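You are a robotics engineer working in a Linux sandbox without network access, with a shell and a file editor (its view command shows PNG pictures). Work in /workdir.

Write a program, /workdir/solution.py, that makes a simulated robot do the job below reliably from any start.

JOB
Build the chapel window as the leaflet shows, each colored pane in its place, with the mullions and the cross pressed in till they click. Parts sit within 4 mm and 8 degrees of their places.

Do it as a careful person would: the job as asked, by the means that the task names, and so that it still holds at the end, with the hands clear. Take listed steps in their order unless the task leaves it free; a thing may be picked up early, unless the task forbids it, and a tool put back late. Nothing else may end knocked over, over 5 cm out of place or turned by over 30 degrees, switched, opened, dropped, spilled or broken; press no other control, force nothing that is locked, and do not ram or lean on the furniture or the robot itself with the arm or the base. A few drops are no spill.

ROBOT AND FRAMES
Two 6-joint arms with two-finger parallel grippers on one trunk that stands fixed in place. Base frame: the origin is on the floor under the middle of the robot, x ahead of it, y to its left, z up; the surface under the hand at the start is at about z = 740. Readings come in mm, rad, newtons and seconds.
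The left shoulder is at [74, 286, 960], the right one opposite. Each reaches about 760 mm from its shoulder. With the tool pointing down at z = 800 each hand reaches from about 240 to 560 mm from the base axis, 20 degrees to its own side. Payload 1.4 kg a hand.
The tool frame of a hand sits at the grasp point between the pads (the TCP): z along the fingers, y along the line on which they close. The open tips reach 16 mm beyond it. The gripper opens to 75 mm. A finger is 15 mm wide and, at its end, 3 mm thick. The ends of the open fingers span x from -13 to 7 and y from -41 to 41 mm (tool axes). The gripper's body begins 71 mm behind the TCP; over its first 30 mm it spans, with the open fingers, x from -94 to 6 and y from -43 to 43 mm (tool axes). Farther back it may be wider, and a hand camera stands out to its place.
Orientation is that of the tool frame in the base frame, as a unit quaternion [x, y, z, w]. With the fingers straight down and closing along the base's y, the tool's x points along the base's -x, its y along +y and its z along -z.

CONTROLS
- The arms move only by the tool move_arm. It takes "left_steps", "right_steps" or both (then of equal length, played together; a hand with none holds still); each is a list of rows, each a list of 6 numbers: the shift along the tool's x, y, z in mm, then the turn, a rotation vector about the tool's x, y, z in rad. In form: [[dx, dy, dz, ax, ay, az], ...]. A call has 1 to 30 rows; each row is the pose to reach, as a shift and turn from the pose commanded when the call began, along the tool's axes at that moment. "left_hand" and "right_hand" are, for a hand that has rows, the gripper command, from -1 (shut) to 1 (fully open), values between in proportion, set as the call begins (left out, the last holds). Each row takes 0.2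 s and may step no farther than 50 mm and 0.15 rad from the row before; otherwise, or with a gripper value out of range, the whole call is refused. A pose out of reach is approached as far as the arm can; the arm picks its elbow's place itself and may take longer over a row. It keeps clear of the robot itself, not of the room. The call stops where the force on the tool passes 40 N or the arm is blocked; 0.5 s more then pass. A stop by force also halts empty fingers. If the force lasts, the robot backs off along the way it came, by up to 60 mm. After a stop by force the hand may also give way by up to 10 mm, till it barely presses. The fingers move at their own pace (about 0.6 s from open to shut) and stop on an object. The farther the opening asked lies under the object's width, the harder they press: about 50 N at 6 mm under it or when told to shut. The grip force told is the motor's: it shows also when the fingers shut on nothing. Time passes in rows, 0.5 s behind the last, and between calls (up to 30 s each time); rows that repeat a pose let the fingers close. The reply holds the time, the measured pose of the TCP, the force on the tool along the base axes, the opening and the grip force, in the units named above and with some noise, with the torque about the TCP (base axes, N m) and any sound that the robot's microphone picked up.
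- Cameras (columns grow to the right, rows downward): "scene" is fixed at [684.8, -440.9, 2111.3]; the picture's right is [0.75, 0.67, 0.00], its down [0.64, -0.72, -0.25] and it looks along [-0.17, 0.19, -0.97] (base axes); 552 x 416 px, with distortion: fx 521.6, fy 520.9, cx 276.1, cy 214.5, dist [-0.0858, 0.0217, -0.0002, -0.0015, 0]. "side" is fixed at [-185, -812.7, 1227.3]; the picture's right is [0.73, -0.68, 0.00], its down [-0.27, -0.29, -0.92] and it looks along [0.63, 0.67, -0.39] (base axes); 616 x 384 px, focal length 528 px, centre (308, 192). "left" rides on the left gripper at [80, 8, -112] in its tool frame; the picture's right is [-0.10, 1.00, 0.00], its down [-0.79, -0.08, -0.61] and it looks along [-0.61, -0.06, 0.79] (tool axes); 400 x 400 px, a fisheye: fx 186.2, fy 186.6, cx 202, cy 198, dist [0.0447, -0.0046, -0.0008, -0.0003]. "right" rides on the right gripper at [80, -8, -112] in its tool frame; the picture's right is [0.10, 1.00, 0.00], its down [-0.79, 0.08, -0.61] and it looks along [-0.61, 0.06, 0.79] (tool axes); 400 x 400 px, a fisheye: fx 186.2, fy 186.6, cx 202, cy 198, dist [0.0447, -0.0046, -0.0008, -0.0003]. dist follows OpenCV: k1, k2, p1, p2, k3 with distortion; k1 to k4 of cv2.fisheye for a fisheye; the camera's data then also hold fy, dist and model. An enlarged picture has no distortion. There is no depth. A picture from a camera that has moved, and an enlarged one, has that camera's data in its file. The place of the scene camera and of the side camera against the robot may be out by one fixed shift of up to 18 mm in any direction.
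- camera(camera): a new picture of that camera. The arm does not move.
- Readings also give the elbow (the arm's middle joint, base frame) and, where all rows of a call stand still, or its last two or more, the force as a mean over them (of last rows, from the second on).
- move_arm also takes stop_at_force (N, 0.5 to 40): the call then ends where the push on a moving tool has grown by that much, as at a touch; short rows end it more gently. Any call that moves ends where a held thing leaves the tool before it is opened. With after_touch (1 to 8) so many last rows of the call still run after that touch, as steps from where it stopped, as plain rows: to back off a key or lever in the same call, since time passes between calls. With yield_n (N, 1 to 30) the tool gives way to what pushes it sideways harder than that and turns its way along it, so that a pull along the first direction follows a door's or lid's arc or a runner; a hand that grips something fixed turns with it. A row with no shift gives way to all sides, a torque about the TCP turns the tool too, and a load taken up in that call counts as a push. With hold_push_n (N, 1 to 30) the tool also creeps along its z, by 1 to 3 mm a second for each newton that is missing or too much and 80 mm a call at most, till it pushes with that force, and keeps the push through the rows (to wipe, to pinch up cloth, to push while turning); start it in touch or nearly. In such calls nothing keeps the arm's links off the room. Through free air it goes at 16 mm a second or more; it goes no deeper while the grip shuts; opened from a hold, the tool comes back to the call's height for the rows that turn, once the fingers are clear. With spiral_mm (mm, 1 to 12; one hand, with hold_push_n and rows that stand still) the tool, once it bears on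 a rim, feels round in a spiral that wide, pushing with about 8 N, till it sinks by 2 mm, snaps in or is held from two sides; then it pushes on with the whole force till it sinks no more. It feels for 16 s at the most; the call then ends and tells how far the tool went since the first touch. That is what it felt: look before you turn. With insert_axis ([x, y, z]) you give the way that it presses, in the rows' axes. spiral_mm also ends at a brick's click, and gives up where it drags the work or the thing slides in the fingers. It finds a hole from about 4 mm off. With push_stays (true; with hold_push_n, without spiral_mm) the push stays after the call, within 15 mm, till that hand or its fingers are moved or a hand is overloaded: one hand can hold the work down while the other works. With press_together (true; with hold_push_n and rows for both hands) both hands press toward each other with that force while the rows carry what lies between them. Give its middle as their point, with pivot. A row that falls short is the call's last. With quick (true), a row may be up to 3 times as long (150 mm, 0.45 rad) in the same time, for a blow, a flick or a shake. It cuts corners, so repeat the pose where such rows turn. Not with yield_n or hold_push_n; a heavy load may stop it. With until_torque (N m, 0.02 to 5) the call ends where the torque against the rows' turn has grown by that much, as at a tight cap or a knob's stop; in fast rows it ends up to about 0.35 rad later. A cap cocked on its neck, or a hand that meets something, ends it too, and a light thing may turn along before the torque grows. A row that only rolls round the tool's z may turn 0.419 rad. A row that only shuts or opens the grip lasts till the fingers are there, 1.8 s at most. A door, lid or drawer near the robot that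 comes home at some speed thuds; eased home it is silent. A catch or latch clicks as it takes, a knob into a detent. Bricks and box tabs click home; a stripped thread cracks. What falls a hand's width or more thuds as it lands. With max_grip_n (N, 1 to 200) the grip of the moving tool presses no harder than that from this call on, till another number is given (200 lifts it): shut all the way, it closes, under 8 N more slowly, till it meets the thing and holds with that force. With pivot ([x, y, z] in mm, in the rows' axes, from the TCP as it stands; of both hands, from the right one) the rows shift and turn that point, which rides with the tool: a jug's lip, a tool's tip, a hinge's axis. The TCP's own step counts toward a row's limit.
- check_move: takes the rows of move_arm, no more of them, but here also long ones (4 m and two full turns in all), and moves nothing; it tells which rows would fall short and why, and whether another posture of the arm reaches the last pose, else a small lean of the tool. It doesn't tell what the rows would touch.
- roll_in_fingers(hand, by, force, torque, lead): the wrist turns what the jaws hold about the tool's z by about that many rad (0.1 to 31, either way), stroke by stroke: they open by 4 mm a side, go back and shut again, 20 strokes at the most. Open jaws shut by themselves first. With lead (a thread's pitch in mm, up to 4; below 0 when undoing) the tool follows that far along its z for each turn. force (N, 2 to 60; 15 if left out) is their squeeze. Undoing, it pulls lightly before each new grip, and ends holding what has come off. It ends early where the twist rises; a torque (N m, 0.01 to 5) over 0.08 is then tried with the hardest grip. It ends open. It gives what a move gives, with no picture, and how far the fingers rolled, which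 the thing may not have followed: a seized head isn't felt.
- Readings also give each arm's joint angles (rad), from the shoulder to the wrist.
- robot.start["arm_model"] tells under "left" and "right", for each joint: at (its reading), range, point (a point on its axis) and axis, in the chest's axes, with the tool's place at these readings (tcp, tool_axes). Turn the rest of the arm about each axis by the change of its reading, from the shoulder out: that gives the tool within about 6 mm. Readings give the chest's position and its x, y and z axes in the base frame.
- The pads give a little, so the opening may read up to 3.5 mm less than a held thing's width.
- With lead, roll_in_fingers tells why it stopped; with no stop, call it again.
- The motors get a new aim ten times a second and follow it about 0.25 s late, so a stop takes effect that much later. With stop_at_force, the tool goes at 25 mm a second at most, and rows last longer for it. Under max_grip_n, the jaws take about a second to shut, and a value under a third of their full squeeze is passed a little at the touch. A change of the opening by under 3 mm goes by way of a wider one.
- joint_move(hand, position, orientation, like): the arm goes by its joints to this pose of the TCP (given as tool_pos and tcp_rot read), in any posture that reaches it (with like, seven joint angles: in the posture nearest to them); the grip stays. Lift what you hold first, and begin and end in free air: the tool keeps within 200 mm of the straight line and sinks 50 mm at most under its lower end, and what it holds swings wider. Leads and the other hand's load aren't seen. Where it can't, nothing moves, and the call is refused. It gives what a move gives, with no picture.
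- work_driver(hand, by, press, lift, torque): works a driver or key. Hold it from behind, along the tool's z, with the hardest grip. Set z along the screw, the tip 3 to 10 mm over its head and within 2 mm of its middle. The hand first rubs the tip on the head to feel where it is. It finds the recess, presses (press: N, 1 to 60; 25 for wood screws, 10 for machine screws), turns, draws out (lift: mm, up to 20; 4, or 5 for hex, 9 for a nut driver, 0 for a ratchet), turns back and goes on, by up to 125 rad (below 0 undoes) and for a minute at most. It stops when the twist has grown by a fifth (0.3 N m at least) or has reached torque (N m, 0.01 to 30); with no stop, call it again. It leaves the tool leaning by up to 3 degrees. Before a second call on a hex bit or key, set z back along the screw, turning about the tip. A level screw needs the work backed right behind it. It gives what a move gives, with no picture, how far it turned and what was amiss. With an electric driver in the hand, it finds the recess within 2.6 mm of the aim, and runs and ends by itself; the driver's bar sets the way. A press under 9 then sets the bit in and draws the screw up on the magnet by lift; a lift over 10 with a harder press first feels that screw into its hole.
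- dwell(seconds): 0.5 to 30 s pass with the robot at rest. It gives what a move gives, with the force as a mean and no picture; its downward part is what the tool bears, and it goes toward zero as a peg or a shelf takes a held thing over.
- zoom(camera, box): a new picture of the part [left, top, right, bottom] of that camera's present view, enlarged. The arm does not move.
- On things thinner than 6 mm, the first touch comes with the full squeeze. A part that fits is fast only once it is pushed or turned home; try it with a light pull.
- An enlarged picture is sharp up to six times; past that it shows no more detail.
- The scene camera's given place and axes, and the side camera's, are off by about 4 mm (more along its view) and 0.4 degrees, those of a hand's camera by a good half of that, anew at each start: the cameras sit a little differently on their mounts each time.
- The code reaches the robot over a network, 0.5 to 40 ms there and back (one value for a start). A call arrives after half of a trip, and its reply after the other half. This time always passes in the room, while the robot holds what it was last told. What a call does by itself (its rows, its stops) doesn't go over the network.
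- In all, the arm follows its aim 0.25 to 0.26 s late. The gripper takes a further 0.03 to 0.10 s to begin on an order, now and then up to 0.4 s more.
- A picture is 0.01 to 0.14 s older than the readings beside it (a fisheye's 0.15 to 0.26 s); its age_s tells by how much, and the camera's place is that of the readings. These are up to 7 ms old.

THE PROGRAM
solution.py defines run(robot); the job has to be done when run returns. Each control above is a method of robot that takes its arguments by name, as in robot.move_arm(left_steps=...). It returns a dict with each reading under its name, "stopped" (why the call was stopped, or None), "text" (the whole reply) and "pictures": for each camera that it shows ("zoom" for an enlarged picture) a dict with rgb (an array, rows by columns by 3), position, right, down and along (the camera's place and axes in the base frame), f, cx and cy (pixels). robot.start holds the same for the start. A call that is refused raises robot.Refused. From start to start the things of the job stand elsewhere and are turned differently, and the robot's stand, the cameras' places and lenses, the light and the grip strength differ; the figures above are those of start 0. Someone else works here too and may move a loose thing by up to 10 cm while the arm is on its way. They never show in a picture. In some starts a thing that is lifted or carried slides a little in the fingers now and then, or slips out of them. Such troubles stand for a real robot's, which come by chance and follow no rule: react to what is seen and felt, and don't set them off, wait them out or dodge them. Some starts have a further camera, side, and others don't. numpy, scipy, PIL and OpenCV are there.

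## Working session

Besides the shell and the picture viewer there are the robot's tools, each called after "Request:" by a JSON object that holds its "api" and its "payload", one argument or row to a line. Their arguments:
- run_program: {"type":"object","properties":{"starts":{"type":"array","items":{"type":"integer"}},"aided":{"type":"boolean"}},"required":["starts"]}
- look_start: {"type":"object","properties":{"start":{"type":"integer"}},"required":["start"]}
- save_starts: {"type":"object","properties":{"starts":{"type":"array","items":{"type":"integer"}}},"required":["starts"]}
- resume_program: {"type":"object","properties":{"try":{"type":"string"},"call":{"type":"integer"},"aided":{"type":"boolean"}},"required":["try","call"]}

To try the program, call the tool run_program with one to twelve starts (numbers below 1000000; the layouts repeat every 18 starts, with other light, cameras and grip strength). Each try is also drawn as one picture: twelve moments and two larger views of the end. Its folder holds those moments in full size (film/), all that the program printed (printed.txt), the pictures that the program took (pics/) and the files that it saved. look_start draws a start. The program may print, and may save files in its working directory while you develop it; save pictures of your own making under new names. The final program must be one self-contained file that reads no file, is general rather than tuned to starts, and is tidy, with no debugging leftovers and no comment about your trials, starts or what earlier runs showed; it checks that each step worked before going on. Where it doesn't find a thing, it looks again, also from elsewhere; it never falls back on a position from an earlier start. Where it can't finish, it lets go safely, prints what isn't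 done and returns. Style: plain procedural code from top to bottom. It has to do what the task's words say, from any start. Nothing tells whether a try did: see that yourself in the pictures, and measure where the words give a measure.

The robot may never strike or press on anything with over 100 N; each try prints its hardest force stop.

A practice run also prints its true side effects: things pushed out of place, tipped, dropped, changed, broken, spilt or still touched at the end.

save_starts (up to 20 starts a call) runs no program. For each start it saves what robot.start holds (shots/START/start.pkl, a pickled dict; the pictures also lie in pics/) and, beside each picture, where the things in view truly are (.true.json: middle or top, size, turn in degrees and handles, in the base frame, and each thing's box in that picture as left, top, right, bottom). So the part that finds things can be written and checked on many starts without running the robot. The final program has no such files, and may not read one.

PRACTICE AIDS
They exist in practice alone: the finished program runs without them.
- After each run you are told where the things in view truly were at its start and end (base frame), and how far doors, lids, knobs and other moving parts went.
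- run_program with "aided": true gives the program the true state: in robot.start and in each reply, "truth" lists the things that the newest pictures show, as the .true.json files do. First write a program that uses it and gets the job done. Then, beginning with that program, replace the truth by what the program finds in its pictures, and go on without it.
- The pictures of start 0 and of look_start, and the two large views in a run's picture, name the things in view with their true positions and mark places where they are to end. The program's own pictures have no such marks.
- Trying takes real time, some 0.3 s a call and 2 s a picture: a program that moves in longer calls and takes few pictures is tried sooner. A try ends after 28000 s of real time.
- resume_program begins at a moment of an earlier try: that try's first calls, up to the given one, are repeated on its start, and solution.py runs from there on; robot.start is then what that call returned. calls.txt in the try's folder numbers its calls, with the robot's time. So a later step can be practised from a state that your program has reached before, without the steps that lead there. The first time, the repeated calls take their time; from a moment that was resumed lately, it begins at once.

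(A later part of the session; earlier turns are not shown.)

```bash
cd /workdir && cat src/p3_vision.py
```

```text
# ---------------------------------------------------------------- pictures

TABLE_MIDDLE, TABLE_REACH = np.array([480, 50]), np.array([280, 650])
TABLE_TINT = np.array([-0.135, -0.085])
PAINTS = {"wood": (67, 16, 0.22, 0.7), "brown": (39, 14, 0.22, 0.9), "gold": (76, 14, 0.7, 9.0),
          "yellow": (82, 14, 0.7, 9.0), "red": (0, 20, 0.7, 9.0), "green": (140, 28, 0.4, 9.0),
          "blue": (-134, 25, 0.45, 9.0), "purple": (-58, 28, 0.35, 9.0), "table": (-148, 35, 0.085, 0.35)}
things = {}
casts = {}
chance = np.random.default_rng(0)


def kind_of(name):
    return things[name]["shape"].split()[-1]


def tints(rgb):
    logs = np.log(rgb.astype(np.float32) + 6)
    return np.stack([logs[..., 0] - logs[..., 1], logs[..., 1] - logs[..., 2]], -1)


def make_view(camera, shot):
    pose = shift(*shot["position"])
    pose[:3, :3] = Rotation.from_matrix(np.array([shot[k] for k in ("right", "down", "along")]).T).as_matrix()
    return {"camera": camera, "pose": pose, "rgb": shot["rgb"].astype(np.float32), "maps": {},
            "focal": np.array([shot["f"], shot.get("fy", shot["f"])]),
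            "centre": np.array([shot["cx"], shot["cy"]]),
            "fisheye": shot.get("model") == "fisheye", "dist": shot.get("dist", [0.0] * 5)}


def project(view, points):
    local = (np.asarray(points) - view["pose"][:3, 3]) @ view["pose"][:3, :3]
    k = view["dist"]
    if view["fisheye"]:
        angle = np.arctan2(length(local[..., :2]), local[..., 2])[..., None]
        flat = unit(local[..., :2]) * angle * np.polyval([k[3], k[2], k[1], k[0], 1], angle ** 2)
    else:
        flat = local[..., :2] / np.maximum(local[..., 2:], 1.0)
        r2 = np.minimum(length(flat) ** 2, 2.0)[..., None]
        skew = np.array([k[3], k[2]])
        flat = flat * (np.polyval([k[4], k[1], k[0], 1], r2) + 2 * (flat @ skew)[..., None]) + r2 * skew
    return flat * view["focal"] + view["centre"] - 0.5


def rays(view, pixels):
    """The directions in which pixels look."""
    lens = np.diag([*view["focal"], 1.0])
    lens[:2, 2] = view["centre"] - 0.5
    undistort = cv2.fisheye.undistortPoints if view["fisheye"] else cv2.undistortPoints
    flat = undistort(np.array(pixels, float).reshape(-1, 1, 2), lens, np.array(view["dist"], float))[:, 0]
    return unit(np.c_[flat, np.ones(len(flat))]) @ view["pose"][:3, :3].T


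def in_picture(view, pixels, border=4):
    size = np.array(view["rgb"].shape[1::-1])
    inside = ((pixels > border) & (pixels < size - 1 - border)).all(-1)
    return inside & (length(pixels - size / 2) < 0.53 * size[0] - border) if view["fisheye"] else inside


def sample(image, pixels):
    """The image's values at an array of pixels, rows by columns by 2."""
    return cv2.remap(image, pixels.astype(np.float32), None, cv2.INTER_LINEAR, borderMode=cv2.BORDER_REPLICATE)


def learn_cast(view):
    """Take the camera's colour cast from the pale blue table."""
    x, y = np.mgrid[230:620:6, -400:450:6].reshape(2, -1)
    pixels = project(view, np.stack([x, y, 0 * x + TABLE], -1))
    colours = sample(view["rgb"], pixels[None])[0][in_picture(view, pixels)]
    tint = tints(colours)
    pale = tint[(length(tint) < 0.33) & (colours.mean(-1) > 95)]
    casts[view["camera"]] = np.percentile(pale, 30, 0) - TABLE_TINT if len(pale) > 100 else np.zeros(2)


def ramp(values, low, high):
    return np.clip((values - low) / (high - low), 0, 1)


def paint_map(view, paint):
    """How well each pixel matches a paint, from 0 to 1."""
    maps = view["maps"]
    if not maps:
        smooth = cv2.GaussianBlur(view["rgb"], (0, 0), 0.7)
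        tint = tints(smooth) - casts[view["camera"]] * ramp(smooth[..., 1:], 256, 225)
        tint[..., 0] = np.where((smooth[..., 0] > 246) & (tint[..., 1] > 0.15),
                                np.maximum(tint[..., 0], np.minimum(0.45 * tint[..., 1], 0.24)), tint[..., 0])
        maps.update(hue=np.arctan2(tint[..., 1], tint[..., 0]) / DEG, depth=length(tint),
                    light=np.log(view["rgb"].mean(-1) + 6))
    if paint not in maps:
        if paint == "white":
            shaded = 0.14 * ramp(maps["light"], 5.35, 5.1)
            match = (ramp(maps["depth"] - shaded, 0.18, 0.11) * ramp(maps["light"], 4.0, 4.4)
                     * (1 - paint_map(view, "table")))
        elif paint == "tinted":
            match = np.max([paint_map(view, one) for one in PANE_PAINTS], 0)
        elif paint == "black":
            match = ramp(maps["depth"], 0.26, 0.16) * ramp(maps["light"], 4.7, 4.3)
        else:
            hue, width, low, high = PAINTS[paint]
            match = (ramp(abs((maps["hue"] - hue + 180) % 360 - 180), 1.3 * width, 0.7 * width)
                     * ramp(maps["depth"], 0.7 * low, 1.15 * low) * ramp(maps["depth"], 1.2 * high, 0.85 * high))
        maps[paint] = match.astype(np.float32)
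    return maps[paint]


# ---------------------------------------------------------------- fitting shapes to pictures

def first_hits(origin, ends, among=None):
    """For rays from a point: where each first meets a known thing (1 at its end), and the paint there."""
    nearest, paints = np.full(len(ends), np.inf), np.full(len(ends), "", "U8")
    ways = unit(ends - origin)
    for thing in things.values() if among is None else among:
        back = inverse(thing["pose"])
        start = apply(back, [origin])[0]
        for part in SHAPES[thing["shape"]]["solids"]:
            middle = (part["points"].min(0) + part["points"].max(0)) / 2
            towards = thing["pose"][:3, :3] @ (middle - start)
            near = np.flatnonzero(length(np.cross(ways, towards)) < length(part["points"] - middle).max())
            slope = (apply(back, ends[near]) - start) @ part["planes"][:, :3].T + 1e-12
            crossing = -(part["planes"][:, :3] @ start + part["planes"][:, 3]) / slope
            enter = np.where(slope < 0, crossing, -np.inf).max(1)
            hit = (enter < np.where(slope > 0, crossing, np.inf).min(1)) & (enter > 0) & (enter < nearest[near])
            nearest[near[hit]], paints[near[hit]] = enter[hit], part["paint"]
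    return nearest, paints


def gold_covered(view, pose):
    """How much more gold than other paints the cross covers at a pose; in glare, gold looks like wood."""
    eye, pixels = view["pose"][:3, 3], np.argwhere(np.ones(view["rgb"].shape[:2]))[:, ::-1]
    covered = np.isfinite(first_hits(eye, eye + rays(view, pixels), [{"shape": "cross", "pose": pose}])[0])
    return (paint_map(view, "gold") + 0.5 * paint_map(view, "wood") - 0.5).ravel()[covered].sum()


def pick_rows(table, rows):
    return {key: column[rows] for key, column in table.items()}


def visible_edges(view, names, most=500):
    """Points on those edges of the named things that the view should show."""
    eye, tables = view["pose"][:3, 3], []
    for name in names:
        edges, pose = dict(SHAPES[things[name]["shape"]]["edges"]), things[name]["pose"]
        edges["at"] = apply(pose, edges["at"])
        edges.update({key: edges[key] @ pose[:3, :3].T for key in ("along", "first", "second")})
        tables.append(edges)
    edges = {key: np.concatenate([table[key] for table in tables]) for key in tables[0]}
    ray = unit(edges["at"] - eye)
    facing = -np.array([(ray * edges[key]).sum(-1) for key in ("first", "second")])
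    mirroring = (facing > 0) & (facing < 0.1) & np.isin(edges["paint"], PANE_PAINTS)
    first, second = (facing > 0) & ~mirroring
    edges["mirroring"] = mirroring.any(0)
    sharp = (edges["first"] * edges["second"]).sum(-1) < 0.75
    wanted = np.choose(edges["kind"], [(first != second) | (first & sharp), first, first & ~second])
    edges["crease"] = (edges["kind"] == OUTLINE) & first & second
    outward = unit(np.cross(edges["along"], ray))
    lean = edges["second"] + edges["first"] * np.where(first & second, -1, 1)[:, None]
    edges["outward"] = outward * np.sign((outward * lean).sum(-1))[:, None]
    pixels = project(view, edges["at"])
    tangent = project(view, edges["at"] + edges["along"] * 0.1) - pixels
    across = project(view, edges["at"] + edges["outward"] * 0.1) - pixels
    normal = unit(tangent[:, ::-1] * [1, -1])
    edges["normal"] = normal * np.sign((normal * across).sum(-1))[:, None]
    edges["scale"] = abs((normal * across).sum(-1)) * 10 + 1e-6
    wanted &= in_picture(view, pixels) & (edges["from_end"] * length(tangent) * 10 > 1.2)
    rows = np.flatnonzero(wanted)
    cells = np.c_[pixels[rows] // 3, (edges["normal"][rows] * 1.2).round(), edges["crease"][rows]]
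    rows = rows[np.sort(np.unique(cells, axis=0, return_index=True)[1])]
    edges = pick_rows(edges, rows[::1 + len(rows) // (2 * most)])
    aside = edges["outward"] * (2.5 / edges["scale"])[:, None]
    slack = np.where(edges["kind"] == OUTLINE, 0.4, 5.0) / length(edges["at"] - eye)
    free = first_hits(eye, edges["at"])[0] > 1 - slack
    for side in (-1, 1):
        reach, paints = first_hits(eye, edges["at"] + side * aside)
        uncovered = reach > 1 - slack - 3 * length(aside) / length(edges["at"] - eye)
        free &= uncovered | (paints == edges["paint"]) & (side < 0)
    edges["crease"] |= (edges["kind"] == OUTLINE) & (paints == edges["paint"]) & ~edges["mirroring"]
    edges["channel"] = np.where(edges["kind"] == OUTLINE, edges["paint"], "light")
    rows = np.flatnonzero(free)
    return pick_rows(edges, rows[::1 + len(rows) // most])


def correction(twist, centre):
    return shift(*centre) @ from_step(twist) @ shift(*-centre)


def pixel_slopes(view, points, centre):
    """How the pixels of points move when the points shift, and turn about a centre."""
    pixels = project(view, points)
    moves = [np.broadcast_to(axis, points.shape) for axis in np.eye(3)]
    moves += [np.cross(axis, points - centre) for axis in np.eye(3)]
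    sizes = [0.1] * 3 + [0.001] * 3
    return pixels, np.stack([(project(view, points + m * s) - pixels) / s for m, s in zip(moves, sizes)], -1)


def outline_slope(view, channel, blur):
    """The gradient of a paint's map, scaled to about 1 at a clean outline."""
    if (channel, blur) not in view["maps"]:
        paint_map(view, "table")
        smooth = cv2.GaussianBlur(paint_map(view, channel), (0, 0), blur)
        slope = np.dstack(np.gradient(smooth)[::-1]) * 2.5 * blur
        view["maps"][channel, blur] = (slope / np.maximum(1, length(slope))[..., None]).astype(np.float32)
    return view["maps"][channel, blur]


def rough_fit(view, edges, centre, spread):
    """Search widely for the move, in units of the spread, that lays outlines on their paints."""
    rows = np.flatnonzero(~edges["crease"])
    edges = pick_rows(edges, rows[::1 + len(rows) // 250])
    if len(rows) < 10:
        return np.zeros(spread.shape[1])
    pixels, slopes = pixel_slopes(view, edges["at"], centre)
    slopes = slopes @ spread
    stiffness, axes = np.linalg.eigh(np.einsum("nia,nib->ab", slopes, slopes) / len(pixels))
    tries = chance.normal(size=(3000, len(axes))) * 1.3
    tries[0] = 0
    for blur in (5.0, 3.5, 2.5, 1.8, 1.3):
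        moved = pixels + (tries @ slopes.reshape(-1, len(axes)).T).reshape(len(tries), -1, 2)
        score = -0.008 * (tries ** 2).sum(1)
        for channel in np.unique(edges["channel"]):
            mine = edges["channel"] == channel
            slope = sample(outline_slope(view, channel, blur), moved[:, mine])
            score -= np.einsum("kni,ni->k", slope, edges["normal"][mine]) / len(pixels)
        best = tries[np.argsort(-score)[:25]]
        jitter = np.minimum(0.6, 0.4 * blur / np.sqrt(abs(stiffness) + 1e-9))
        tries = np.vstack([best, best.repeat(32, 0) + (chance.normal(size=(800, len(axes))) * jitter) @ axes.T])
    return best[0]


def edge_offsets(view, edges, pixels, reach):
    """Along each normal: how far off the likeliest edge lies, and how clear it is (0 to 1)."""
    steps = np.arange(-reach - 2, reach + 2.1, 0.5)
    line = pixels[:, None] + steps[:, None] * edges["normal"][:, None]
    beside = (edges["normal"][:, ::-1] * [1, -1])[:, None]
    colour = sum(sample(view["rgb"], line + k * beside) for k in (-1, 0, 1)) / 3
    change = colour[:, 5:-3] ** 1.5 - colour[:, 3:-5] ** 1.5
    inner, outer = np.log(colour[:, 1:-7] + 10), np.log(colour[:, 7:-1] + 10)
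    match = np.zeros(line.shape[:2], np.float32)
    for paint in np.unique(edges["paint"]):
        match[edges["paint"] == paint] = sample(paint_map(view, paint), line[edges["paint"] == paint])
    gate = np.where(edges["crease"][:, None], np.minimum(match[:, :-8], match[:, 8:]),
                    (0.15 + 0.85 * match[:, :-8]) * (1 - 0.6 * match[:, 8:]))
    gate = np.where(edges["kind"][:, None] == OUTLINE, gate, (change.sum(-1) < 0) * match[:, :-8] ** 0.3)
    size = length(change)
    clarity = ramp(length(outer - inner), 0.06, 0.35) * gate
    peak = (size[:, 1:-1] >= size[:, :-2]) & (size[:, 1:-1] > size[:, 2:])
    merit = peak * (clarity * np.sqrt(size) * np.exp(-(steps[4:-4] / reach) ** 2))[:, 1:-1]
    rows, k = np.arange(len(pixels)), merit.argmax(1) + 1
    before, here, after = size[rows, k - 1], size[rows, k], size[rows, k + 1]
    offsets = steps[k + 4] + 0.25 * np.clip((after - before) / (2 * here - before - after + 1e-6), -1, 1)
    return offsets, clarity[rows, k] * (merit.max(1) > 0)


def move_things(names, move):
    for name in names:
        things[name]["pose"] = move @ things[name]["pose"]


def fit(names, views, centre, spread, search=True):
    """Find the rigid move that lays the named things on the pictures.

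    The columns of spread are the moves (shift, turn about centre) to be expected. Gives the move,
    the share of the outline that was found again, and the spread that is left.
    """
    amount, move, found, information = np.zeros(spread.shape[1]), np.eye(4), 0.0, np.eye(spread.shape[1])
    if search:
        amount = rough_fit(views[0], visible_edges(views[0], names), centre, spread)
    for count, reaches in enumerate([(4, 3, 2)] + [(6, 4, 3)] * (len(views) > 1) + [(2, 2)]):
        move = correction(spread @ amount, centre)
        move_things(names, move)
        seen = [(view, visible_edges(view, names)) for view in (views if count else views[:1])]
        move_things(names, inverse(move))
        seen = [(view, edges, apply(inverse(move), edges["at"])) for view, edges in seen if len(edges["at"]) > 5]
        if not seen:
            return np.eye(4), 0.0, spread
        for reach in reaches:
            rows = []
            for view, edges, points in seen:
                twist = spread @ amount
                pixels, slopes = pixel_slopes(view, apply(correction(twist, centre), points), centre + twist[:3])
                offsets, clarity = edge_offsets(view, edges, pixels, reach)
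                noise = np.hypot(0.3, 0.15 * edges["scale"])
                weight = clarity * np.where(edges["crease"], 0.3, 1) * min(1, 60 / len(points))
                rows.append((np.einsum("ni,nia->na", edges["normal"], slopes) @ spread, offsets, noise, weight,
                             clarity, edges["crease"]))
            slopes, offsets, noise, weight, clarity, crease = map(np.concatenate, zip(*rows))
            change = np.zeros(len(amount))
            for loose in (2 * reach, reach, 2, 2):
                trust = weight / noise ** 2 / (1 + ((offsets - slopes @ change) / (loose * noise)) ** 2) ** 2
                information = np.eye(len(amount)) + (slopes.T * trust) @ slopes
                change = np.linalg.solve(information, (slopes.T * trust) @ offsets - amount)
            amount = amount + change
            close = abs(offsets - slopes @ change) < 0.4 + 2 * noise
            counted = ~crease | ((~crease).sum() < 15)
            found = (close & (clarity > 0.3) & counted).sum() / max(12, counted.sum())
    return correction(spread @ amount, centre), found, spread @ np.linalg.cholesky(np.linalg.inv(information))


# ---------------------------------------------------------------- searching the table

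def footprint(members, cell):
    """Probe points for a group of things at the origin: on its top, and on a ring round it."""
    points = np.vstack([apply(m["pose"], SHAPES[m["shape"]]["points"]) for m in members])
    half = int(abs(points[:, :2]).max() / cell) + 6
    x, y = np.mgrid[-half:half + 1, -half:half + 1].reshape(2, -1) * cell
    reach, paints = first_hits(np.array([0, 0, 1e6]), np.stack([x, y, 0 * x], -1), members)
    heights = np.where(np.isfinite(reach), (1 - reach) * 1e6, 0)
    inside = np.isfinite(reach).reshape(2 * half + 1, -1)
    away = cv2.distanceTransform((~inside).astype(np.uint8), cv2.DIST_L2, 3).ravel()
    layers = {}
    for paint in set(paints) & {"white", *PAINTS}:
        levels = np.where(paints == paint, (heights / (4 * cell)).round(), -1)
        share = (paints == paint).sum() ** 0.5 / sum((paints == p).sum() ** 0.5 for p in set(paints) - {""})
        for level in np.unique(levels[levels >= 0]):
            chosen = levels == level
            layers[paint, heights[chosen].mean()] = (np.c_[x, y][chosen], share / (paints == paint).sum())
    ring = (away > 1.3) & (away < 4.3)
    main = SHAPES[members[0]["shape"]]["solids"][0]["paint"]
    layers[main, 0.4 * min(points[:, 2].max(), 24) + 0.01] = (np.c_[x, y][ring], -1 / ring.sum())
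    return layers, int(half * 1.42)


def likely_places(view, members, yaws, count, middle=TABLE_MIDDLE, reach=TABLE_REACH, cell=3.0):
    """The places on the table, within reach of a middle, where the picture looks most like the group."""
    layers, half = footprint(members, cell)
    x, y = np.meshgrid(*(np.arange(m - r, m + r, cell) for m, r in zip(middle, reach)), indexing="ij")
    wide_x, wide_y = np.meshgrid(x[0, 0] + np.arange(-half, len(x) + half) * cell,
                                 y[0, 0] + np.arange(-half, x.shape[1] + half) * cell, indexing="ij")
    flats = {}
    for paint, height in layers:
        pixels = project(view, np.stack([wide_x, wide_y, 0 * wide_x + TABLE + height], -1))
        flats[paint, height] = np.where(in_picture(view, pixels, 0), sample(paint_map(view, paint), pixels), 0.3)
    best, best_yaw = np.full(x.shape, -1.0), np.zeros(x.shape)
    for yaw in yaws:
        score = 0
        for key, (probes, weight) in layers.items():
            kernel = np.zeros((2 * half + 1,) * 2, np.float32)
            np.add.at(kernel, tuple((probes @ turn(Z, yaw)[:2, :2].T / cell).round().astype(int).T + half), weight)
            score += cv2.matchTemplate(flats[key].astype(np.float32), kernel, cv2.TM_CCORR)
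        best_yaw, best = np.where(score > best, yaw, best_yaw), np.maximum(score, best)
    places = []
    for _ in range(count):
        k = np.unravel_index(best.argmax(), best.shape)
        places.append((best[k], on_table(x[k], y[k], best_yaw[k])))
        best[np.hypot(x - x[k], y - y[k]) < 0.5 * half * cell] = -1
    return places


def at_height(view, pixels, height):
    """The points that pixels show, if these lie at a height over the table."""
    eye, ways = view["pose"][:3, 3], rays(view, pixels)
    return eye + ways * (TABLE + height - eye[2]) / np.minimum(ways[:, 2:], -0.05)


def stray_paint(view, paint):
    """A map: 1 where a paint shows that no known thing accounts for, 0 where it may be hidden, else negative."""
    shown, eye = paint_map(view, paint) > 0.5, view["pose"][:3, 3]
    grid = np.mgrid[0:shown.shape[0]:2, 0:shown.shape[1]:2][::-1] + 0.5
    ends = at_height(view, grid.reshape(2, -1).T, 0)
    reach, paints = first_hits(eye, ends)
    behind = first_hits(eye, ends, [thing for thing in things.values() if thing["shape"] in ("stand", "shelf")])[0]
    known, tall = (cv2.resize(mask.reshape(grid.shape[1:]).astype(np.float32), shown.shape[::-1])
                   for mask in (~np.isin(paints, ["", "wood"]) | (behind < 1), (1 - reach) * (eye[2] - TABLE) > 45))
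    margin = np.ones((2 * int(2 * view["focal"][0] / (eye[2] - TABLE)) + 3,) * 2)
    return np.where(shown, 1 - np.ceil(cv2.dilate(known, margin)), 0.65 * tall - 0.7)


def stray_patches(view, paint, near):
    """The pixels of each patch of stray paint over the table, large and near ones first."""
    count, labels = cv2.connectedComponents((stray_paint(view, paint) > 0).astype(np.uint8))
    patches = []
    for label in np.flatnonzero(np.bincount(labels.ravel(), minlength=count)[1:] > 8) + 1:
        pixels = np.argwhere(labels == label)[:, ::-1]
        point = at_height(view, [pixels.mean(0)], 15)[0]
        area = len(pixels) * (length(point - view["pose"][:3, 3]) / view["focal"][0]) ** 2
        if 60 < area < 25000 and (abs(point[:2] - TABLE_MIDDLE) < TABLE_REACH + 40).all():
            patches.append((length((point - near)[:2]) / 150 - np.log(min(area, 1500)), pixels))
    return [pixels for _, pixels in sorted(patches, key=lambda patch: patch[0])]


def likely_poses(view, name, pixel, wobble):
    """Poses in which a part covers the stray paint round a pixel best: at rest on the table or a rack, or leaning."""
    form = SHAPES[things[name]["shape"]]
    paint = form["solids"][0]["paint"]
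    inside = np.vstack([chance.dirichlet([0.7 / len(part["points"])] * len(part["points"]), 60) @ part["points"]
                        for part in form["solids"] if part["paint"] == paint])
    middle, stray = inside.mean(0), cv2.GaussianBlur(stray_paint(view, paint), (0, 0), 2)
    poses = (turn(Z, np.arange(0, 360, 30) * DEG)[:, None] @ RESTS[kind_of(name)]).reshape(-1, 4, 4)
    poses[:, :3, 3] = [at_height(view, [pixel], -apply(pose, inside - middle)[:, 2].min())[0] for pose in poses]
    eye, reach = view["pose"][:3, 3], length(inside - middle).max()
    for scatter in np.repeat([1.0, 0.6, 0.35, 0.2, 0.1], 4):
        noise = chance.normal(size=(len(poses), 40, 6)) * scatter * (np.arange(40) > 0)[:, None]
        tries = poses[:, None].repeat(40, 1)
        turns = Rotation.from_rotvec((noise[..., 3:] * [wobble, wobble, 0.3]).reshape(-1, 3)).as_matrix()
        tries[..., :3, :3] = turns.reshape(-1, 40, 3, 3) @ tries[..., :3, :3]
        tries[..., :2, 3] += 0.2 * reach * noise[..., :2]
        floor = TABLE + chance.choice([0, PLINTH_TOP], tries.shape[:2]) + 3 * noise[..., 2]
        rise = (floor - apply(tries, form["points"] - middle)[..., 2].min(-1)) * (np.arange(40) > 0)
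        ways = eye - tries[..., :3, 3]
        tries[..., :3, 3] += ways * (rise / ways[..., 2])[..., None]
        pixels = project(view, apply(tries, inside - middle))
        spread = pixels - pixels.mean(-2, keepdims=True)
        scores = (abs(np.linalg.det(spread.swapaxes(-1, -2) @ spread)) ** 0.3
                  * sample(stray, pixels.reshape(-1, len(inside), 2)).mean(1).reshape(len(poses), -1))
        poses, best = tries[np.arange(len(poses)), scores.argmax(1)], scores.max(1)
    return poses[np.argsort(-best)[:28]] @ shift(*-middle)
```

```bash
cd /workdir && cat src/p4_move.py src/p5_plan.py
```

```text
# ---------------------------------------------------------------- moving the arms

LAG = np.array([7.0, 27.5, 18.5, 22.0, 16.3, 12.7]) / 1000
SAG = np.array([0.0, -4.0, -3.0, 0.0, 0.0, 0.0]) / 1000
STIFFNESS = np.array([80, 80, 80, 10, 10, 10]) * 1000.0
TIPS = (0, 0, 10)
FIRM, GENTLE = 200, 2
JOINT_CHOICES = np.array(list(itertools.product((0, 1), repeat=6)))
arms = {}
belief = SimpleNamespace(slots={}, cover=np.zeros((0, 0)), latched=0, tried=[], reseated=[], lost=[],
                         worked_at=np.r_[TABLE_MIDDLE, TABLE])


class Trouble(Exception):
    """A step did not work out. It names the thing that has to be looked for again, if any."""

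    def __init__(self, message, missing=None):
        super().__init__(message)
        self.missing = missing


def read_joints(reply, hand):
    """The joint angles as read, sharpened by the finer reading of the tool's place."""
    joints = np.delete(reply[hand + "_joint angles"], 2)
    place = tool_at(hand, joints)[:3, 3]
    slopes = jacobian(hand, joints, place)[:3]
    miss = reply[hand + "_tool_pos"] - place
    return joints + slopes.T @ np.linalg.solve(slopes @ slopes.T + 125 ** 2 * np.eye(3), miss)


def make_arm(robot, hand):
    joints = read_joints(robot.start, hand)
    camera = make_view(hand, robot.start["pictures"][hand])["pose"]
    return SimpleNamespace(robot=robot, hand=hand, aim=joints, adrift=True, read=joints, offset=np.zeros(6),
                           lag=LAG.copy(), sag=SAG.copy(), mount=inverse(tool_at(hand, joints)) @ camera,
                           held=None, grip=None, width=0.0)


def follow_arm(arm):
    """Put the model of the hand, and what it holds, where the arm truly is."""
    arm.joints = arm.read + arm.offset
    arm.tool = tool_at(arm.hand, arm.joints)
    for part, side in (("palm", 0), ("finger+", 1), ("finger-", -1)):
        things[f"{arm.hand} {part}"] = {"shape": part, "pose": arm.tool @ shift(y=side * arm.opening / 2),
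                                        "base": arm.hand}
    if arm.held:
        things[arm.held]["pose"] = arm.tool @ arm.grip


def note(reply):
    for hand, arm in arms.items():
        arm.read = read_joints(reply, hand)
        arm.opening, arm.force = reply[hand + "_opening"], np.array(reply[hand + "_ft_force"])
        follow_arm(arm)
    sounds = str(reply.get("heard", ""))
    belief.latched += sounds.count("snap") - sounds.count("pop")
    return reply


def effort(hand, path):
    """How many rows of move_arm each leg of a path of joint angles takes."""
    poses = tool_at(hand, path)
    steps = step_between(poses[:-1], poses[1:])
    return np.maximum(length(steps[:, :3]) / 40, length(steps[:, 3:]) / 0.09)


def send(arm, aims, **options):
    """Command one set of joint angles after another."""
    aims = np.vstack([arm.aim, np.clip(aims, LOWEST, HIGHEST)])
    legs = zip(aims, aims[1:], effort(arm.hand, aims))
    aims = np.vstack([np.linspace(a, b, int(rows) + 2)[1:] for a, b, rows in legs])
    for first in range(0, len(aims), 30):
        rows = step_between(tool_at(arm.hand, arm.aim), tool_at(arm.hand, aims[first:first + 30]))
        reply = note(arm.robot.move_arm(**{arm.hand + "_steps": rows.tolist()}, **options))
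        arm.aim = aims[first:first + 30][-1]
        if reply["stopped"] or any("out of reach" in key for key in reply):
            arm.aim, arm.adrift = arm.read, True
            if reply["stopped"] or abs(rows).max() > 1e-6:
                raise Trouble(f"the {arm.hand} arm stopped: {reply['stopped'] or 'out of reach'}")


def resync(arm):
    """After a stop the commanded pose is unknown: set it anew."""
    if arm.adrift:
        pose = tool_at(arm.hand, arm.read)
        note(arm.robot.joint_move(hand=arm.hand, position=pose[:3, 3].tolist(),
                                  orientation=Rotation.from_matrix(pose[:3, :3]).as_quat().tolist(),
                                  like=np.insert(arm.read, 2, 0).tolist()))
        arm.aim, arm.adrift = joints_for(arm.hand, pose), False


def bearing(arm, push=0.0):
    """What the soft joints must be told beyond their angles, to bear what is held and to push down."""
    point = things[arm.held]["pose"][:3, 3] if arm.held else apply(arm.tool, [TIPS])[0]
    weight = WEIGHTS.get(things[arm.held]["shape"], 0.0) if arm.held else 0.0
    return arm.sag + jacobian(arm.hand, arm.joints, point)[2] * (weight - push) / STIFFNESS


def drive(arm, path, push=0.0, learn=False, **options):
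    """Go along true joint angles, leading each joint by the friction that holds it back."""
    if np.isnan(path).any():
        raise Trouble(f"the {arm.hand} arm does not reach")
    resync(arm)
    place, way, aims = arm.read, np.zeros(6), []
    for goal in np.array(path) - arm.offset:
        moves = abs(goal - place) > 0.0005
        way, place = np.where(moves, np.sign(goal - place), way), np.where(moves, goal, place)
        aims.append(place + way * arm.lag)
    take_up = arm.read + 0.8 * np.sign(aims[0] - arm.read) * arm.lag
    send(arm, np.array([take_up, *aims, aims[-1], aims[-1], place]) + bearing(arm, push), **options)
    if learn:
        short = np.clip(place - arm.read, -0.008, 0.008) * abs(way)
        arm.lag = np.clip(arm.lag + 0.25 * short * way, 0.6 * LAG, 1.6 * LAG)
        arm.sag = arm.sag + 0.25 * short


def eased(hand, corners, pace=1.0):
    """Joint angles along a path with corners, starting and ending gently."""
    fine = np.vstack([np.linspace(a, b, 8, endpoint=False) for a, b in zip(corners, corners[1:])] + [corners[-1]])
    done = np.r_[0, np.cumsum(effort(hand, fine) + 1e-9)]
    parts = np.linspace(0, np.pi, int(1.6 * done[-1] / pace) + 5)[1:]
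    return np.stack([np.interp(done[-1] * (1 - np.cos(parts)) / 2, done, column) for column in fine.T], -1)


def slide(arm, goal, pace=0.4):
    """Take the tool to a pose in a straight line."""
    step = step_between(arm.tool, goal)
    corners = joints_for(arm.hand, np.array([arm.tool @ from_step(step * part) for part in np.linspace(0, 1, 7)]))
    if np.isnan(corners).any():
        raise Trouble(f"the {arm.hand} arm does not reach")
    drive(arm, eased(arm.hand, corners, pace))


def lift(arm, rise):
    """Take a hand straight up, or up and back where the arm does not reach that high."""
    for up, back in itertools.product((rise, rise / 2), (0, 15, 30, 45)):
        goal = shift(z=up) @ arm.tool @ shift(z=-back)
        if leeway(joints_for(arm.hand, goal)) > 0:
            return slide(arm, goal)


def settle(arm, goal, tip, within, turn_within, lean=(0.0, 0.0)):
    """Nudge a few joints at a time till a point of the tool (tip, in its frame) is where the goal puts it.

    The height matters less: the point may lie a little off along an upright or leaning line.
    Tells whether it was about there already.
    """
    weigh = np.diag(1 / np.array([within, within, max(within, 2.0), *[turn_within] * 3]))
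    weigh[:2, 2] = -np.array(lean) / within
    for count in range(10):
        here, there = apply(arm.tool, [tip])[0], apply(goal, [tip])[0]
        miss = weigh @ np.r_[there - here, Rotation.from_matrix(goal[:3, :3] @ arm.tool[:3, :3].T).as_rotvec()]
        if max(length(miss[:3]), length(miss[3:])) < (1 if count else 1.3):
            break
        slopes = weigh @ jacobian(arm.hand, arm.joints, here) * JOINT_CHOICES[1:, None]
        nudges = np.linalg.pinv(slopes) @ miss
        left = length(miss - np.einsum("kij,kj->ki", slopes, nudges)) ** 2 + (slopes ** 2).sum((1, 2)) * 0.0012 ** 2
        drive(arm, arm.joints + np.linspace(0, 1, 4)[1:, None] * nudges[left.argmin()], learn=True)
    return count == 0


def shoulder_lean(arm, point):
    """How far a point goes sideways for each mm that the shoulder alone lifts it."""
    slopes = jacobian(arm.hand, arm.joints, point)[:3, 1]
    return slopes[:2] / slopes[2]


def dip(arm, point, drop, push):
    """Lower a point by the shoulder alone, while friction keeps the other joints still."""
    nudge = -drop / jacobian(arm.hand, arm.joints, point)[2, 1] * np.eye(6)[1]
    drive(arm, arm.joints + np.linspace(0, 1, 5)[1:, None] * nudge, push)


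def finger_order(arm, opening):
    return {} if opening is None else {arm.hand + "_hand": float(np.clip(opening / 37.5 - 1, -1, 1))}


def set_fingers(arm, opening, **options):
    resync(arm)
    send(arm, [arm.aim] * 4, **finger_order(arm, opening), **options)


def shut(arm, squeeze=FIRM):
    set_fingers(arm, 0, max_grip_n=squeeze)


# ---------------------------------------------------------------- planning

PARKED = np.array([-1.25, 0.0, 1.3, 1.2, 1.57, 0.0])

# The hand as balls: x, y, z, radius, and the way in which each moves as the fingers open.
FINGER_RINGS = [(14.5, -7.5, 3, 1.5, 1.5), (8, -12, 4, 2, 2.5), (2, -16, 4, 2.5, 3.5), (-5, -21, 5, 3, 4.5),
                (-13, -25, 5, 4, 6), (-23, -31, 4, 6, 9), (-35, -38, 4, 9, 13), (-52, -52, 3, 13, 18)]
FINGER_BALLS = [(x, side * thick, z, radius, side) for z, inner, count, thick, radius in FINGER_RINGS
                for x in np.linspace(inner, 6 - thick, count) for side in (1, -1)]
BODY_BALLS = [(x, y, -94, 32, 0) for x in (-72, -44, -16) for y in (-28, 0, 28)] + [
    (-44, 0, -130, 42, 0), (-44, 0, -166, 45, 0), (80, 0, -112, 30, 0), (50, 0, -125, 22, 0), (20, 0, -135, 22, 0)]
BALLS = np.array(FINGER_BALLS + BODY_BALLS)
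FOREARM = [(x, 0, 60) for x in (65, 125, 185, 245)]
NO_LOAD = np.zeros((0, 3))


def gaps(centres, radii, ignore):
    """How far balls are from the table and the known things, up to 40 mm."""
    radii = np.broadcast_to(radii, centres.shape[:-1])
    room = np.minimum(centres[..., 2] - TABLE - radii, 40)
    for name, thing in things.items():
        if name not in ignore and thing["base"] not in ignore:
            form = SHAPES[thing["shape"]]
            corners = apply(thing["pose"], form["points"])
            near = np.maximum(corners.min(0) - centres, centres - corners.max(0)).max(-1) - radii < room
            local = apply(inverse(thing["pose"]), centres[near])
            for part in form["solids"]:
                outside = (local @ part["planes"][:, :3].T + part["planes"][:, 3]).max(-1, initial=-1e3)
                room[near] = np.minimum(room[near], outside - radii[near])
    return room


def ball_gaps(hand, joints, opening, load=NO_LOAD):
    """The room round the fingers, the body of the hand, the forearm and a load (points in the tool's frame)."""
    frames = links(hand, joints)
    centres = [apply(frames[-1], BALLS[:, :3] + BALLS[:, 4:] * [0, opening / 2, 0]), apply(frames[2], FOREARM),
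               apply(frames[-1], load)]
    return gaps(np.concatenate(centres, -2), np.r_[BALLS[:, 3], [45] * len(FOREARM), np.zeros(len(load))], SIDE)


def clearance(hand, joints, opening, load=NO_LOAD):
    return ball_gaps(hand, joints, opening, load).min(-1)


def load_of(arm):
    if not arm.held:
        return NO_LOAD
    points = SHAPES[things[arm.held]["shape"]]["edges"]["at"]
    return apply(arm.grip, points[::1 + len(points) // 70])


def route(arm, goal):
    """Corners of a path of joint angles that keeps clear, a hand's width or two over the table."""
    start, best, least = arm.joints, None, np.inf
    ends = clearance(arm.hand, np.array([start, goal]), arm.opening, load_of(arm))
    for margin, scatter in itertools.product((1.0, 0.6, 0.2), (0.0, 0.1, 0.2, 0.35, 0.5, 0.7)):
        parts = np.sort(chance.beta(0.6, 0.6, (40, 2, 1)), 1)
        vias = start + (goal - start) * parts + chance.normal(size=(40, 2, 6)) * scatter
        rises = chance.uniform(0, 150, (40, 1)) * (np.arange(40) > 0)[:, None]
        vias = joints_for(arm.hand, shift(z=rises) @ tool_at(arm.hand, vias))
        for via in vias[leeway(vias).min(1) > 0][:20]:
            corners = np.array([start, *via, goal])
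            rows = effort(arm.hand, corners)
            if rows.sum() > least:
                continue
            path = np.vstack([np.linspace(a, b, int(2 * n) + 3) for a, b, n in zip(corners, corners[1:], rows)])
            tools = tool_at(arm.hand, path)
            way = np.r_[0, np.cumsum(length(np.diff(tools[:, :3, 3], axis=0)))]
            wanted = np.minimum(ends[0] + 0.15 * margin * way, ends[1] + 0.15 * margin * (way[-1] - way)) - 2
            wanted = np.minimum(wanted, 8 + 14 * margin)
            room = clearance(arm.hand, path, arm.opening, load_of(arm))
            lowest = apply(tools, np.vstack([[0, 0, 16], load_of(arm)]))[..., 2].min(1)
            risk = ramp(lowest, 915, 800) + 3 * ramp(lowest, 1000, 1200) + ramp(room, 40, 15)
            cost = rows.sum() * (1 + risk.mean())
            if (room > wanted).all() and cost < least:
                best, least = corners, cost
        if best is not None:
            return best
    raise Trouble(f"there is no free way for the {arm.hand} arm")


def travel(arm, goal, opening=None):
    """Go to joint angles through free air, with the other arm out of the way."""
    other = arms[OTHER[arm.hand]]
    if goal is not PARKED and abs(other.joints - PARKED).max() > 0.2:
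        travel(other, PARKED)
    drive(arm, eased(arm.hand, route(arm, goal)), **finger_order(arm, opening))
    doubt(arm.hand, [0.003] * 6)


def viewpoint(arm, point, distance, swing, slant):
    """Joint angles from which the hand's camera sees a point past the fingers, and their cost."""
    ahead = np.arctan2(point[1] - 300 * SIDE[arm.hand], point[0] - 60)
    yaw, tilt, far = np.array(list(itertools.product(np.arange(-60, 61, 20) * DEG, np.arange(-20, 51, 10) * DEG,
                                                     (0, 40, 80, 120, 200, 300)))).T
    poses = (shift(*point) @ turn(Z, ahead + yaw) @ turn(Y, -tilt) @ DOWN @ turn(Y, -16 * DEG)
             @ shift(z=-distance - far) @ turn(Y, 16 * DEG) @ shift(*-arm.mount[:3, 3]))
    joints = joints_for(arm.hand, poses)
    cost = abs(yaw - swing) + abs(tilt - slant) + far / 80 + 3 * ramp(leeway(joints), 0.3, 0.05)
    rows = np.flatnonzero(leeway(joints) > 0.05)
    cost[leeway(joints) <= 0.05] = np.inf
    cost[rows[clearance(arm.hand, joints[rows], arm.opening) < 30]] = np.inf
    if point[2] < TABLE + 20:
        ways = unit((poses[rows] @ arm.mount)[:, :3, 3] - point)
        cost[rows] += 4 * (gaps(point + ways[:, None] * np.arange(45, 260, 12)[:, None], 7, SIDE).min(1) < 0)
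    return joints[cost.argmin()], cost.min()


# For each kind of part, the ways to hold it: the turn of the closing line from the part's y, the
# width, how low the finger tips go, where they stop if the part lies, the pad's height, a cost, and
# for a fallen part from which other side the fingers come.
GRIPS = {"light": [(0, 38, 7.5, 8, 10, 0.0, 0)],
         "mullion": [(90, 16, 119, 9, 30, 0.0, 0), (0, 18, 119, 8, 30, 0.15, 0), (90, 16, 139, 0, 10, 1.0, 0),
                     (90, 16, 50, 9, 30, 0.5, 180), (0, 18, 50, 8, 30, 0.5, 180)],
         "pane": [(90, 56, 20, 2.5, 20, 0.0, 0), (0, 5, 20, 0, 20, 1.0, 0), (90, 40, 20, 2.5, 20, 0.5, 90)],
         "gable": [(90, 28, 58, 8, 12, 0.0, 0), (0, 30, 35, 0, 25, 1.2, 0)],
         "crown": [(0, 26, 56, 0, 12, 0.0, 0)],
         "cross": [(90, 38, 39, 5, 12, 0.0, 0), (0, 10, 38, 0, 28, 0.1, 0),
                   (0, 10, 25, 5, 20, 0.5, 180), (90, 10, 25, 5, 20, 0.5, 180)]}


def grasps_for(yaw, _width, floor, far_side, pad, cost, side):
    """Tool poses in the part's frame for one way to hold it, with their costs."""
    tilt = np.r_[np.arange(-128, 129, 8), 36, 44, 52] * DEG
    upright = np.clip(pad / 2 * np.tan(np.clip(tilt - 20 * DEG, -1, 1)), -8, 8)
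    lying = np.sign(tilt) * (far_side - 1 - 6.7 * abs(np.cos(tilt)))
    wanted = np.r_[abs(tilt) < 100 * DEG, (abs(tilt) > 40 * DEG) & (far_side > 0)]
    tilt, across, extra = np.array([np.tile(tilt, 2), np.r_[upright, lying], np.repeat([0, 0.8], len(tilt))])[:, wanted]
    poses = (shift(z=floor) @ turn(Y, side * DEG) @ turn(Z, yaw * DEG) @ shift(across, 0, 6.7 * abs(np.sin(tilt)))
             @ turn(Y, -tilt) @ DOWN @ shift(0.7, 0, -15.6))
    return poses, cost + extra + abs(tilt - 22 * DEG) + 3 * ramp(tilt, 0, -40 * DEG)


def gape(width):
    return min(75, width + 14)


def working_costs(arm, tools, opening, care=1.0):
    """How awkward it is to work at tool poses and straight above them; infinite where it can't be done."""
    joints = joints_for(arm.hand, shift(z=np.array([0, 16, 55])[:, None, None]) @ tools)
    room = leeway(joints - arm.offset).min(0)
    within = room > 0.05 * care
    costs = np.where(within, 1.5 * ramp(room, 0.35, 0.05) ** 2, np.inf)
    fingers, body = (part.min((0, 2)) for part in np.split(ball_gaps(arm.hand, joints[:, within], opening),
                                                           [len(FINGER_BALLS)], -1))
    costs[within] += np.where((fingers > 1.2 * care - 1) & (body > 4 * care), 1.5 * ramp(body, 22, 4), np.inf)
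    return costs


def has_fallen(name):
    return (things[name]["pose"] @ SYMMETRIES[kind_of(name)])[:, 2, 2].max() < 0.9


def holds(name, pose, care):
    """For each arm and grip, the cost of holding a part at a pose, by symmetry and grasp."""
    at_rest, things[name]["pose"] = things[name]["pose"], pose
    poses, costs = pose @ SYMMETRIES[kind_of(name)][:, None], {}
    for hand, grip in itertools.product(SIDE, GRIPS[kind_of(name)]):
        tools = poses @ grasps_for(*grip)[0]
        if has_fallen(name) or not grip[-1]:
            costs[hand, grip] = working_costs(arms[hand], tools, gape(grip[1]), care)
        else:
            costs[hand, grip] = np.full(tools.shape[:2], np.inf)
    things[name]["pose"] = at_rest
    return costs


def cheapest(moves):
    return min(moves, key=lambda move: move.cost, default=SimpleNamespace(cost=np.inf))


def best_move(name, taking, leaving, place):
    """The best arm and grasp that do both for taking a part and for leaving it."""
    moves = []
    for hand, grip in taking:
        grasps, costs = grasps_for(*grip)
        costs = costs + taking[hand, grip].min(0) + leaving[hand, grip].min(0)
        k = costs.argmin()
        moves.append(SimpleNamespace(cost=costs[k] + 0.5 * belief.tried.count((name, hand, grip)), name=name,
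                                     arm=arms[hand], grip=grip, place=place,
                                     grasp=SYMMETRIES[kind_of(name)][taking[hand, grip][:, k].argmin()] @ grasps[k]))
    return cheapest(moves)


def make_place(shape_name, pose, on=None, entry=0.0, release=0.0, span=30.0, catch=False):
    """Where a part goes: how far above its seat it enters and is let go, and how wide the mouth is."""
    return SimpleNamespace(shape=shape_name, pose=pose, on=on, entry=entry, release=release, span=span,
                           catch=catch, part=None)


def place_pose(place, rise=0.0):
    return shift(z=rise) @ (things[place.on]["pose"] if place.on else np.eye(4)) @ place.pose


def direct_move(name, place, care=1.0, widths=None):
    taking = {(hand, grip): costs for (hand, grip), costs in holds(name, things[name]["pose"], care).items()
              if not widths or grip[1] in widths}
    return best_move(name, taking, holds(name, place_pose(place, place.release), care), place)


def free_spots(name, or_lying, away_from=()):
    """Places on the bare table where a part can be left for a while."""
    view, shape_name, spots = scene_view(), things[name]["shape"], []
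    for rest in RESTS[kind_of(name)][:3 if or_lying else 1]:
        points = apply(rest, SHAPES[shape_name]["points"])
        low, high = points.min(0), points.max(0)
        half, rest = (high - low) / 2 + 28, shift(*-(low + high)[:2] / 2, -low[2]) @ rest
        probes = [(x * half[0], y * half[1], 0) for x in np.linspace(-1, 1, 9) for y in np.linspace(-1, 1, 9)]
        poses = on_table(*chance.uniform((250, -520, -np.pi), (640, 560, np.pi), (1500, 3)).T)
        bare = (sample(paint_map(view, "table"), project(view, apply(poses, probes))) > 0.3).mean(1) > 0.95
        bare &= gaps(apply(poses @ shift(z=12), probes), 0, [name, *SIDE]).min(1) > 3
        for point in away_from:
            bare &= length(poses[:, :2, 3] - point[:2]) > 200
        spots += [make_place(shape_name, pose @ rest) for pose in poses[bare][:150]]
    return spots


def move_by_table(names, place, care=1.0, away_from=()):
    """The first of the moves that take one of some like parts to a place, with a new grasp after each."""
    taking = {name: holds(name, things[name]["pose"], care) for name in names}
    if not any(np.isfinite(costs).any() for ways in taking.values() for costs in ways.values()):
        return cheapest([])
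    spots = free_spots(names[0], any(map(has_fallen, names)), away_from)
    between = [holds(names[0], spot.pose, 1.0) for spot in spots]
    leaving = holds(names[0], place_pose(place, place.release), care)
    for _ in range(3):
        onward = [1.5 + best_move(names[0], costs, leaving, place).cost for costs in between]
        for key in leaving:
            by_spots = [costs[key] + more for costs, more in zip(between, onward)]
            leaving[key] = np.vstack([leaving[key], *by_spots]).min(0)[None]
    moves = []
    for name, (spot, costs, more) in itertools.product(names, zip(spots, between, onward)):
        moves.append(best_move(name, taking[name], costs, spot))
        moves[-1].cost += more
    return cheapest(moves)


def in_the_way(name, place, others, care):
    """Those of some other parts that are best taken away, so that a part can be taken to a place."""
    costs = {(): np.inf}
    for gone in (gone for count in range(len(others)) for gone in itertools.combinations(others, count + 1)):
        move_things(gone, shift(z=-500))
        costs[gone] = direct_move(name, place, care).cost + 0.7 * len(gone)
        move_things(gone, shift(z=500))
    return list(min(costs, key=costs.get))
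```

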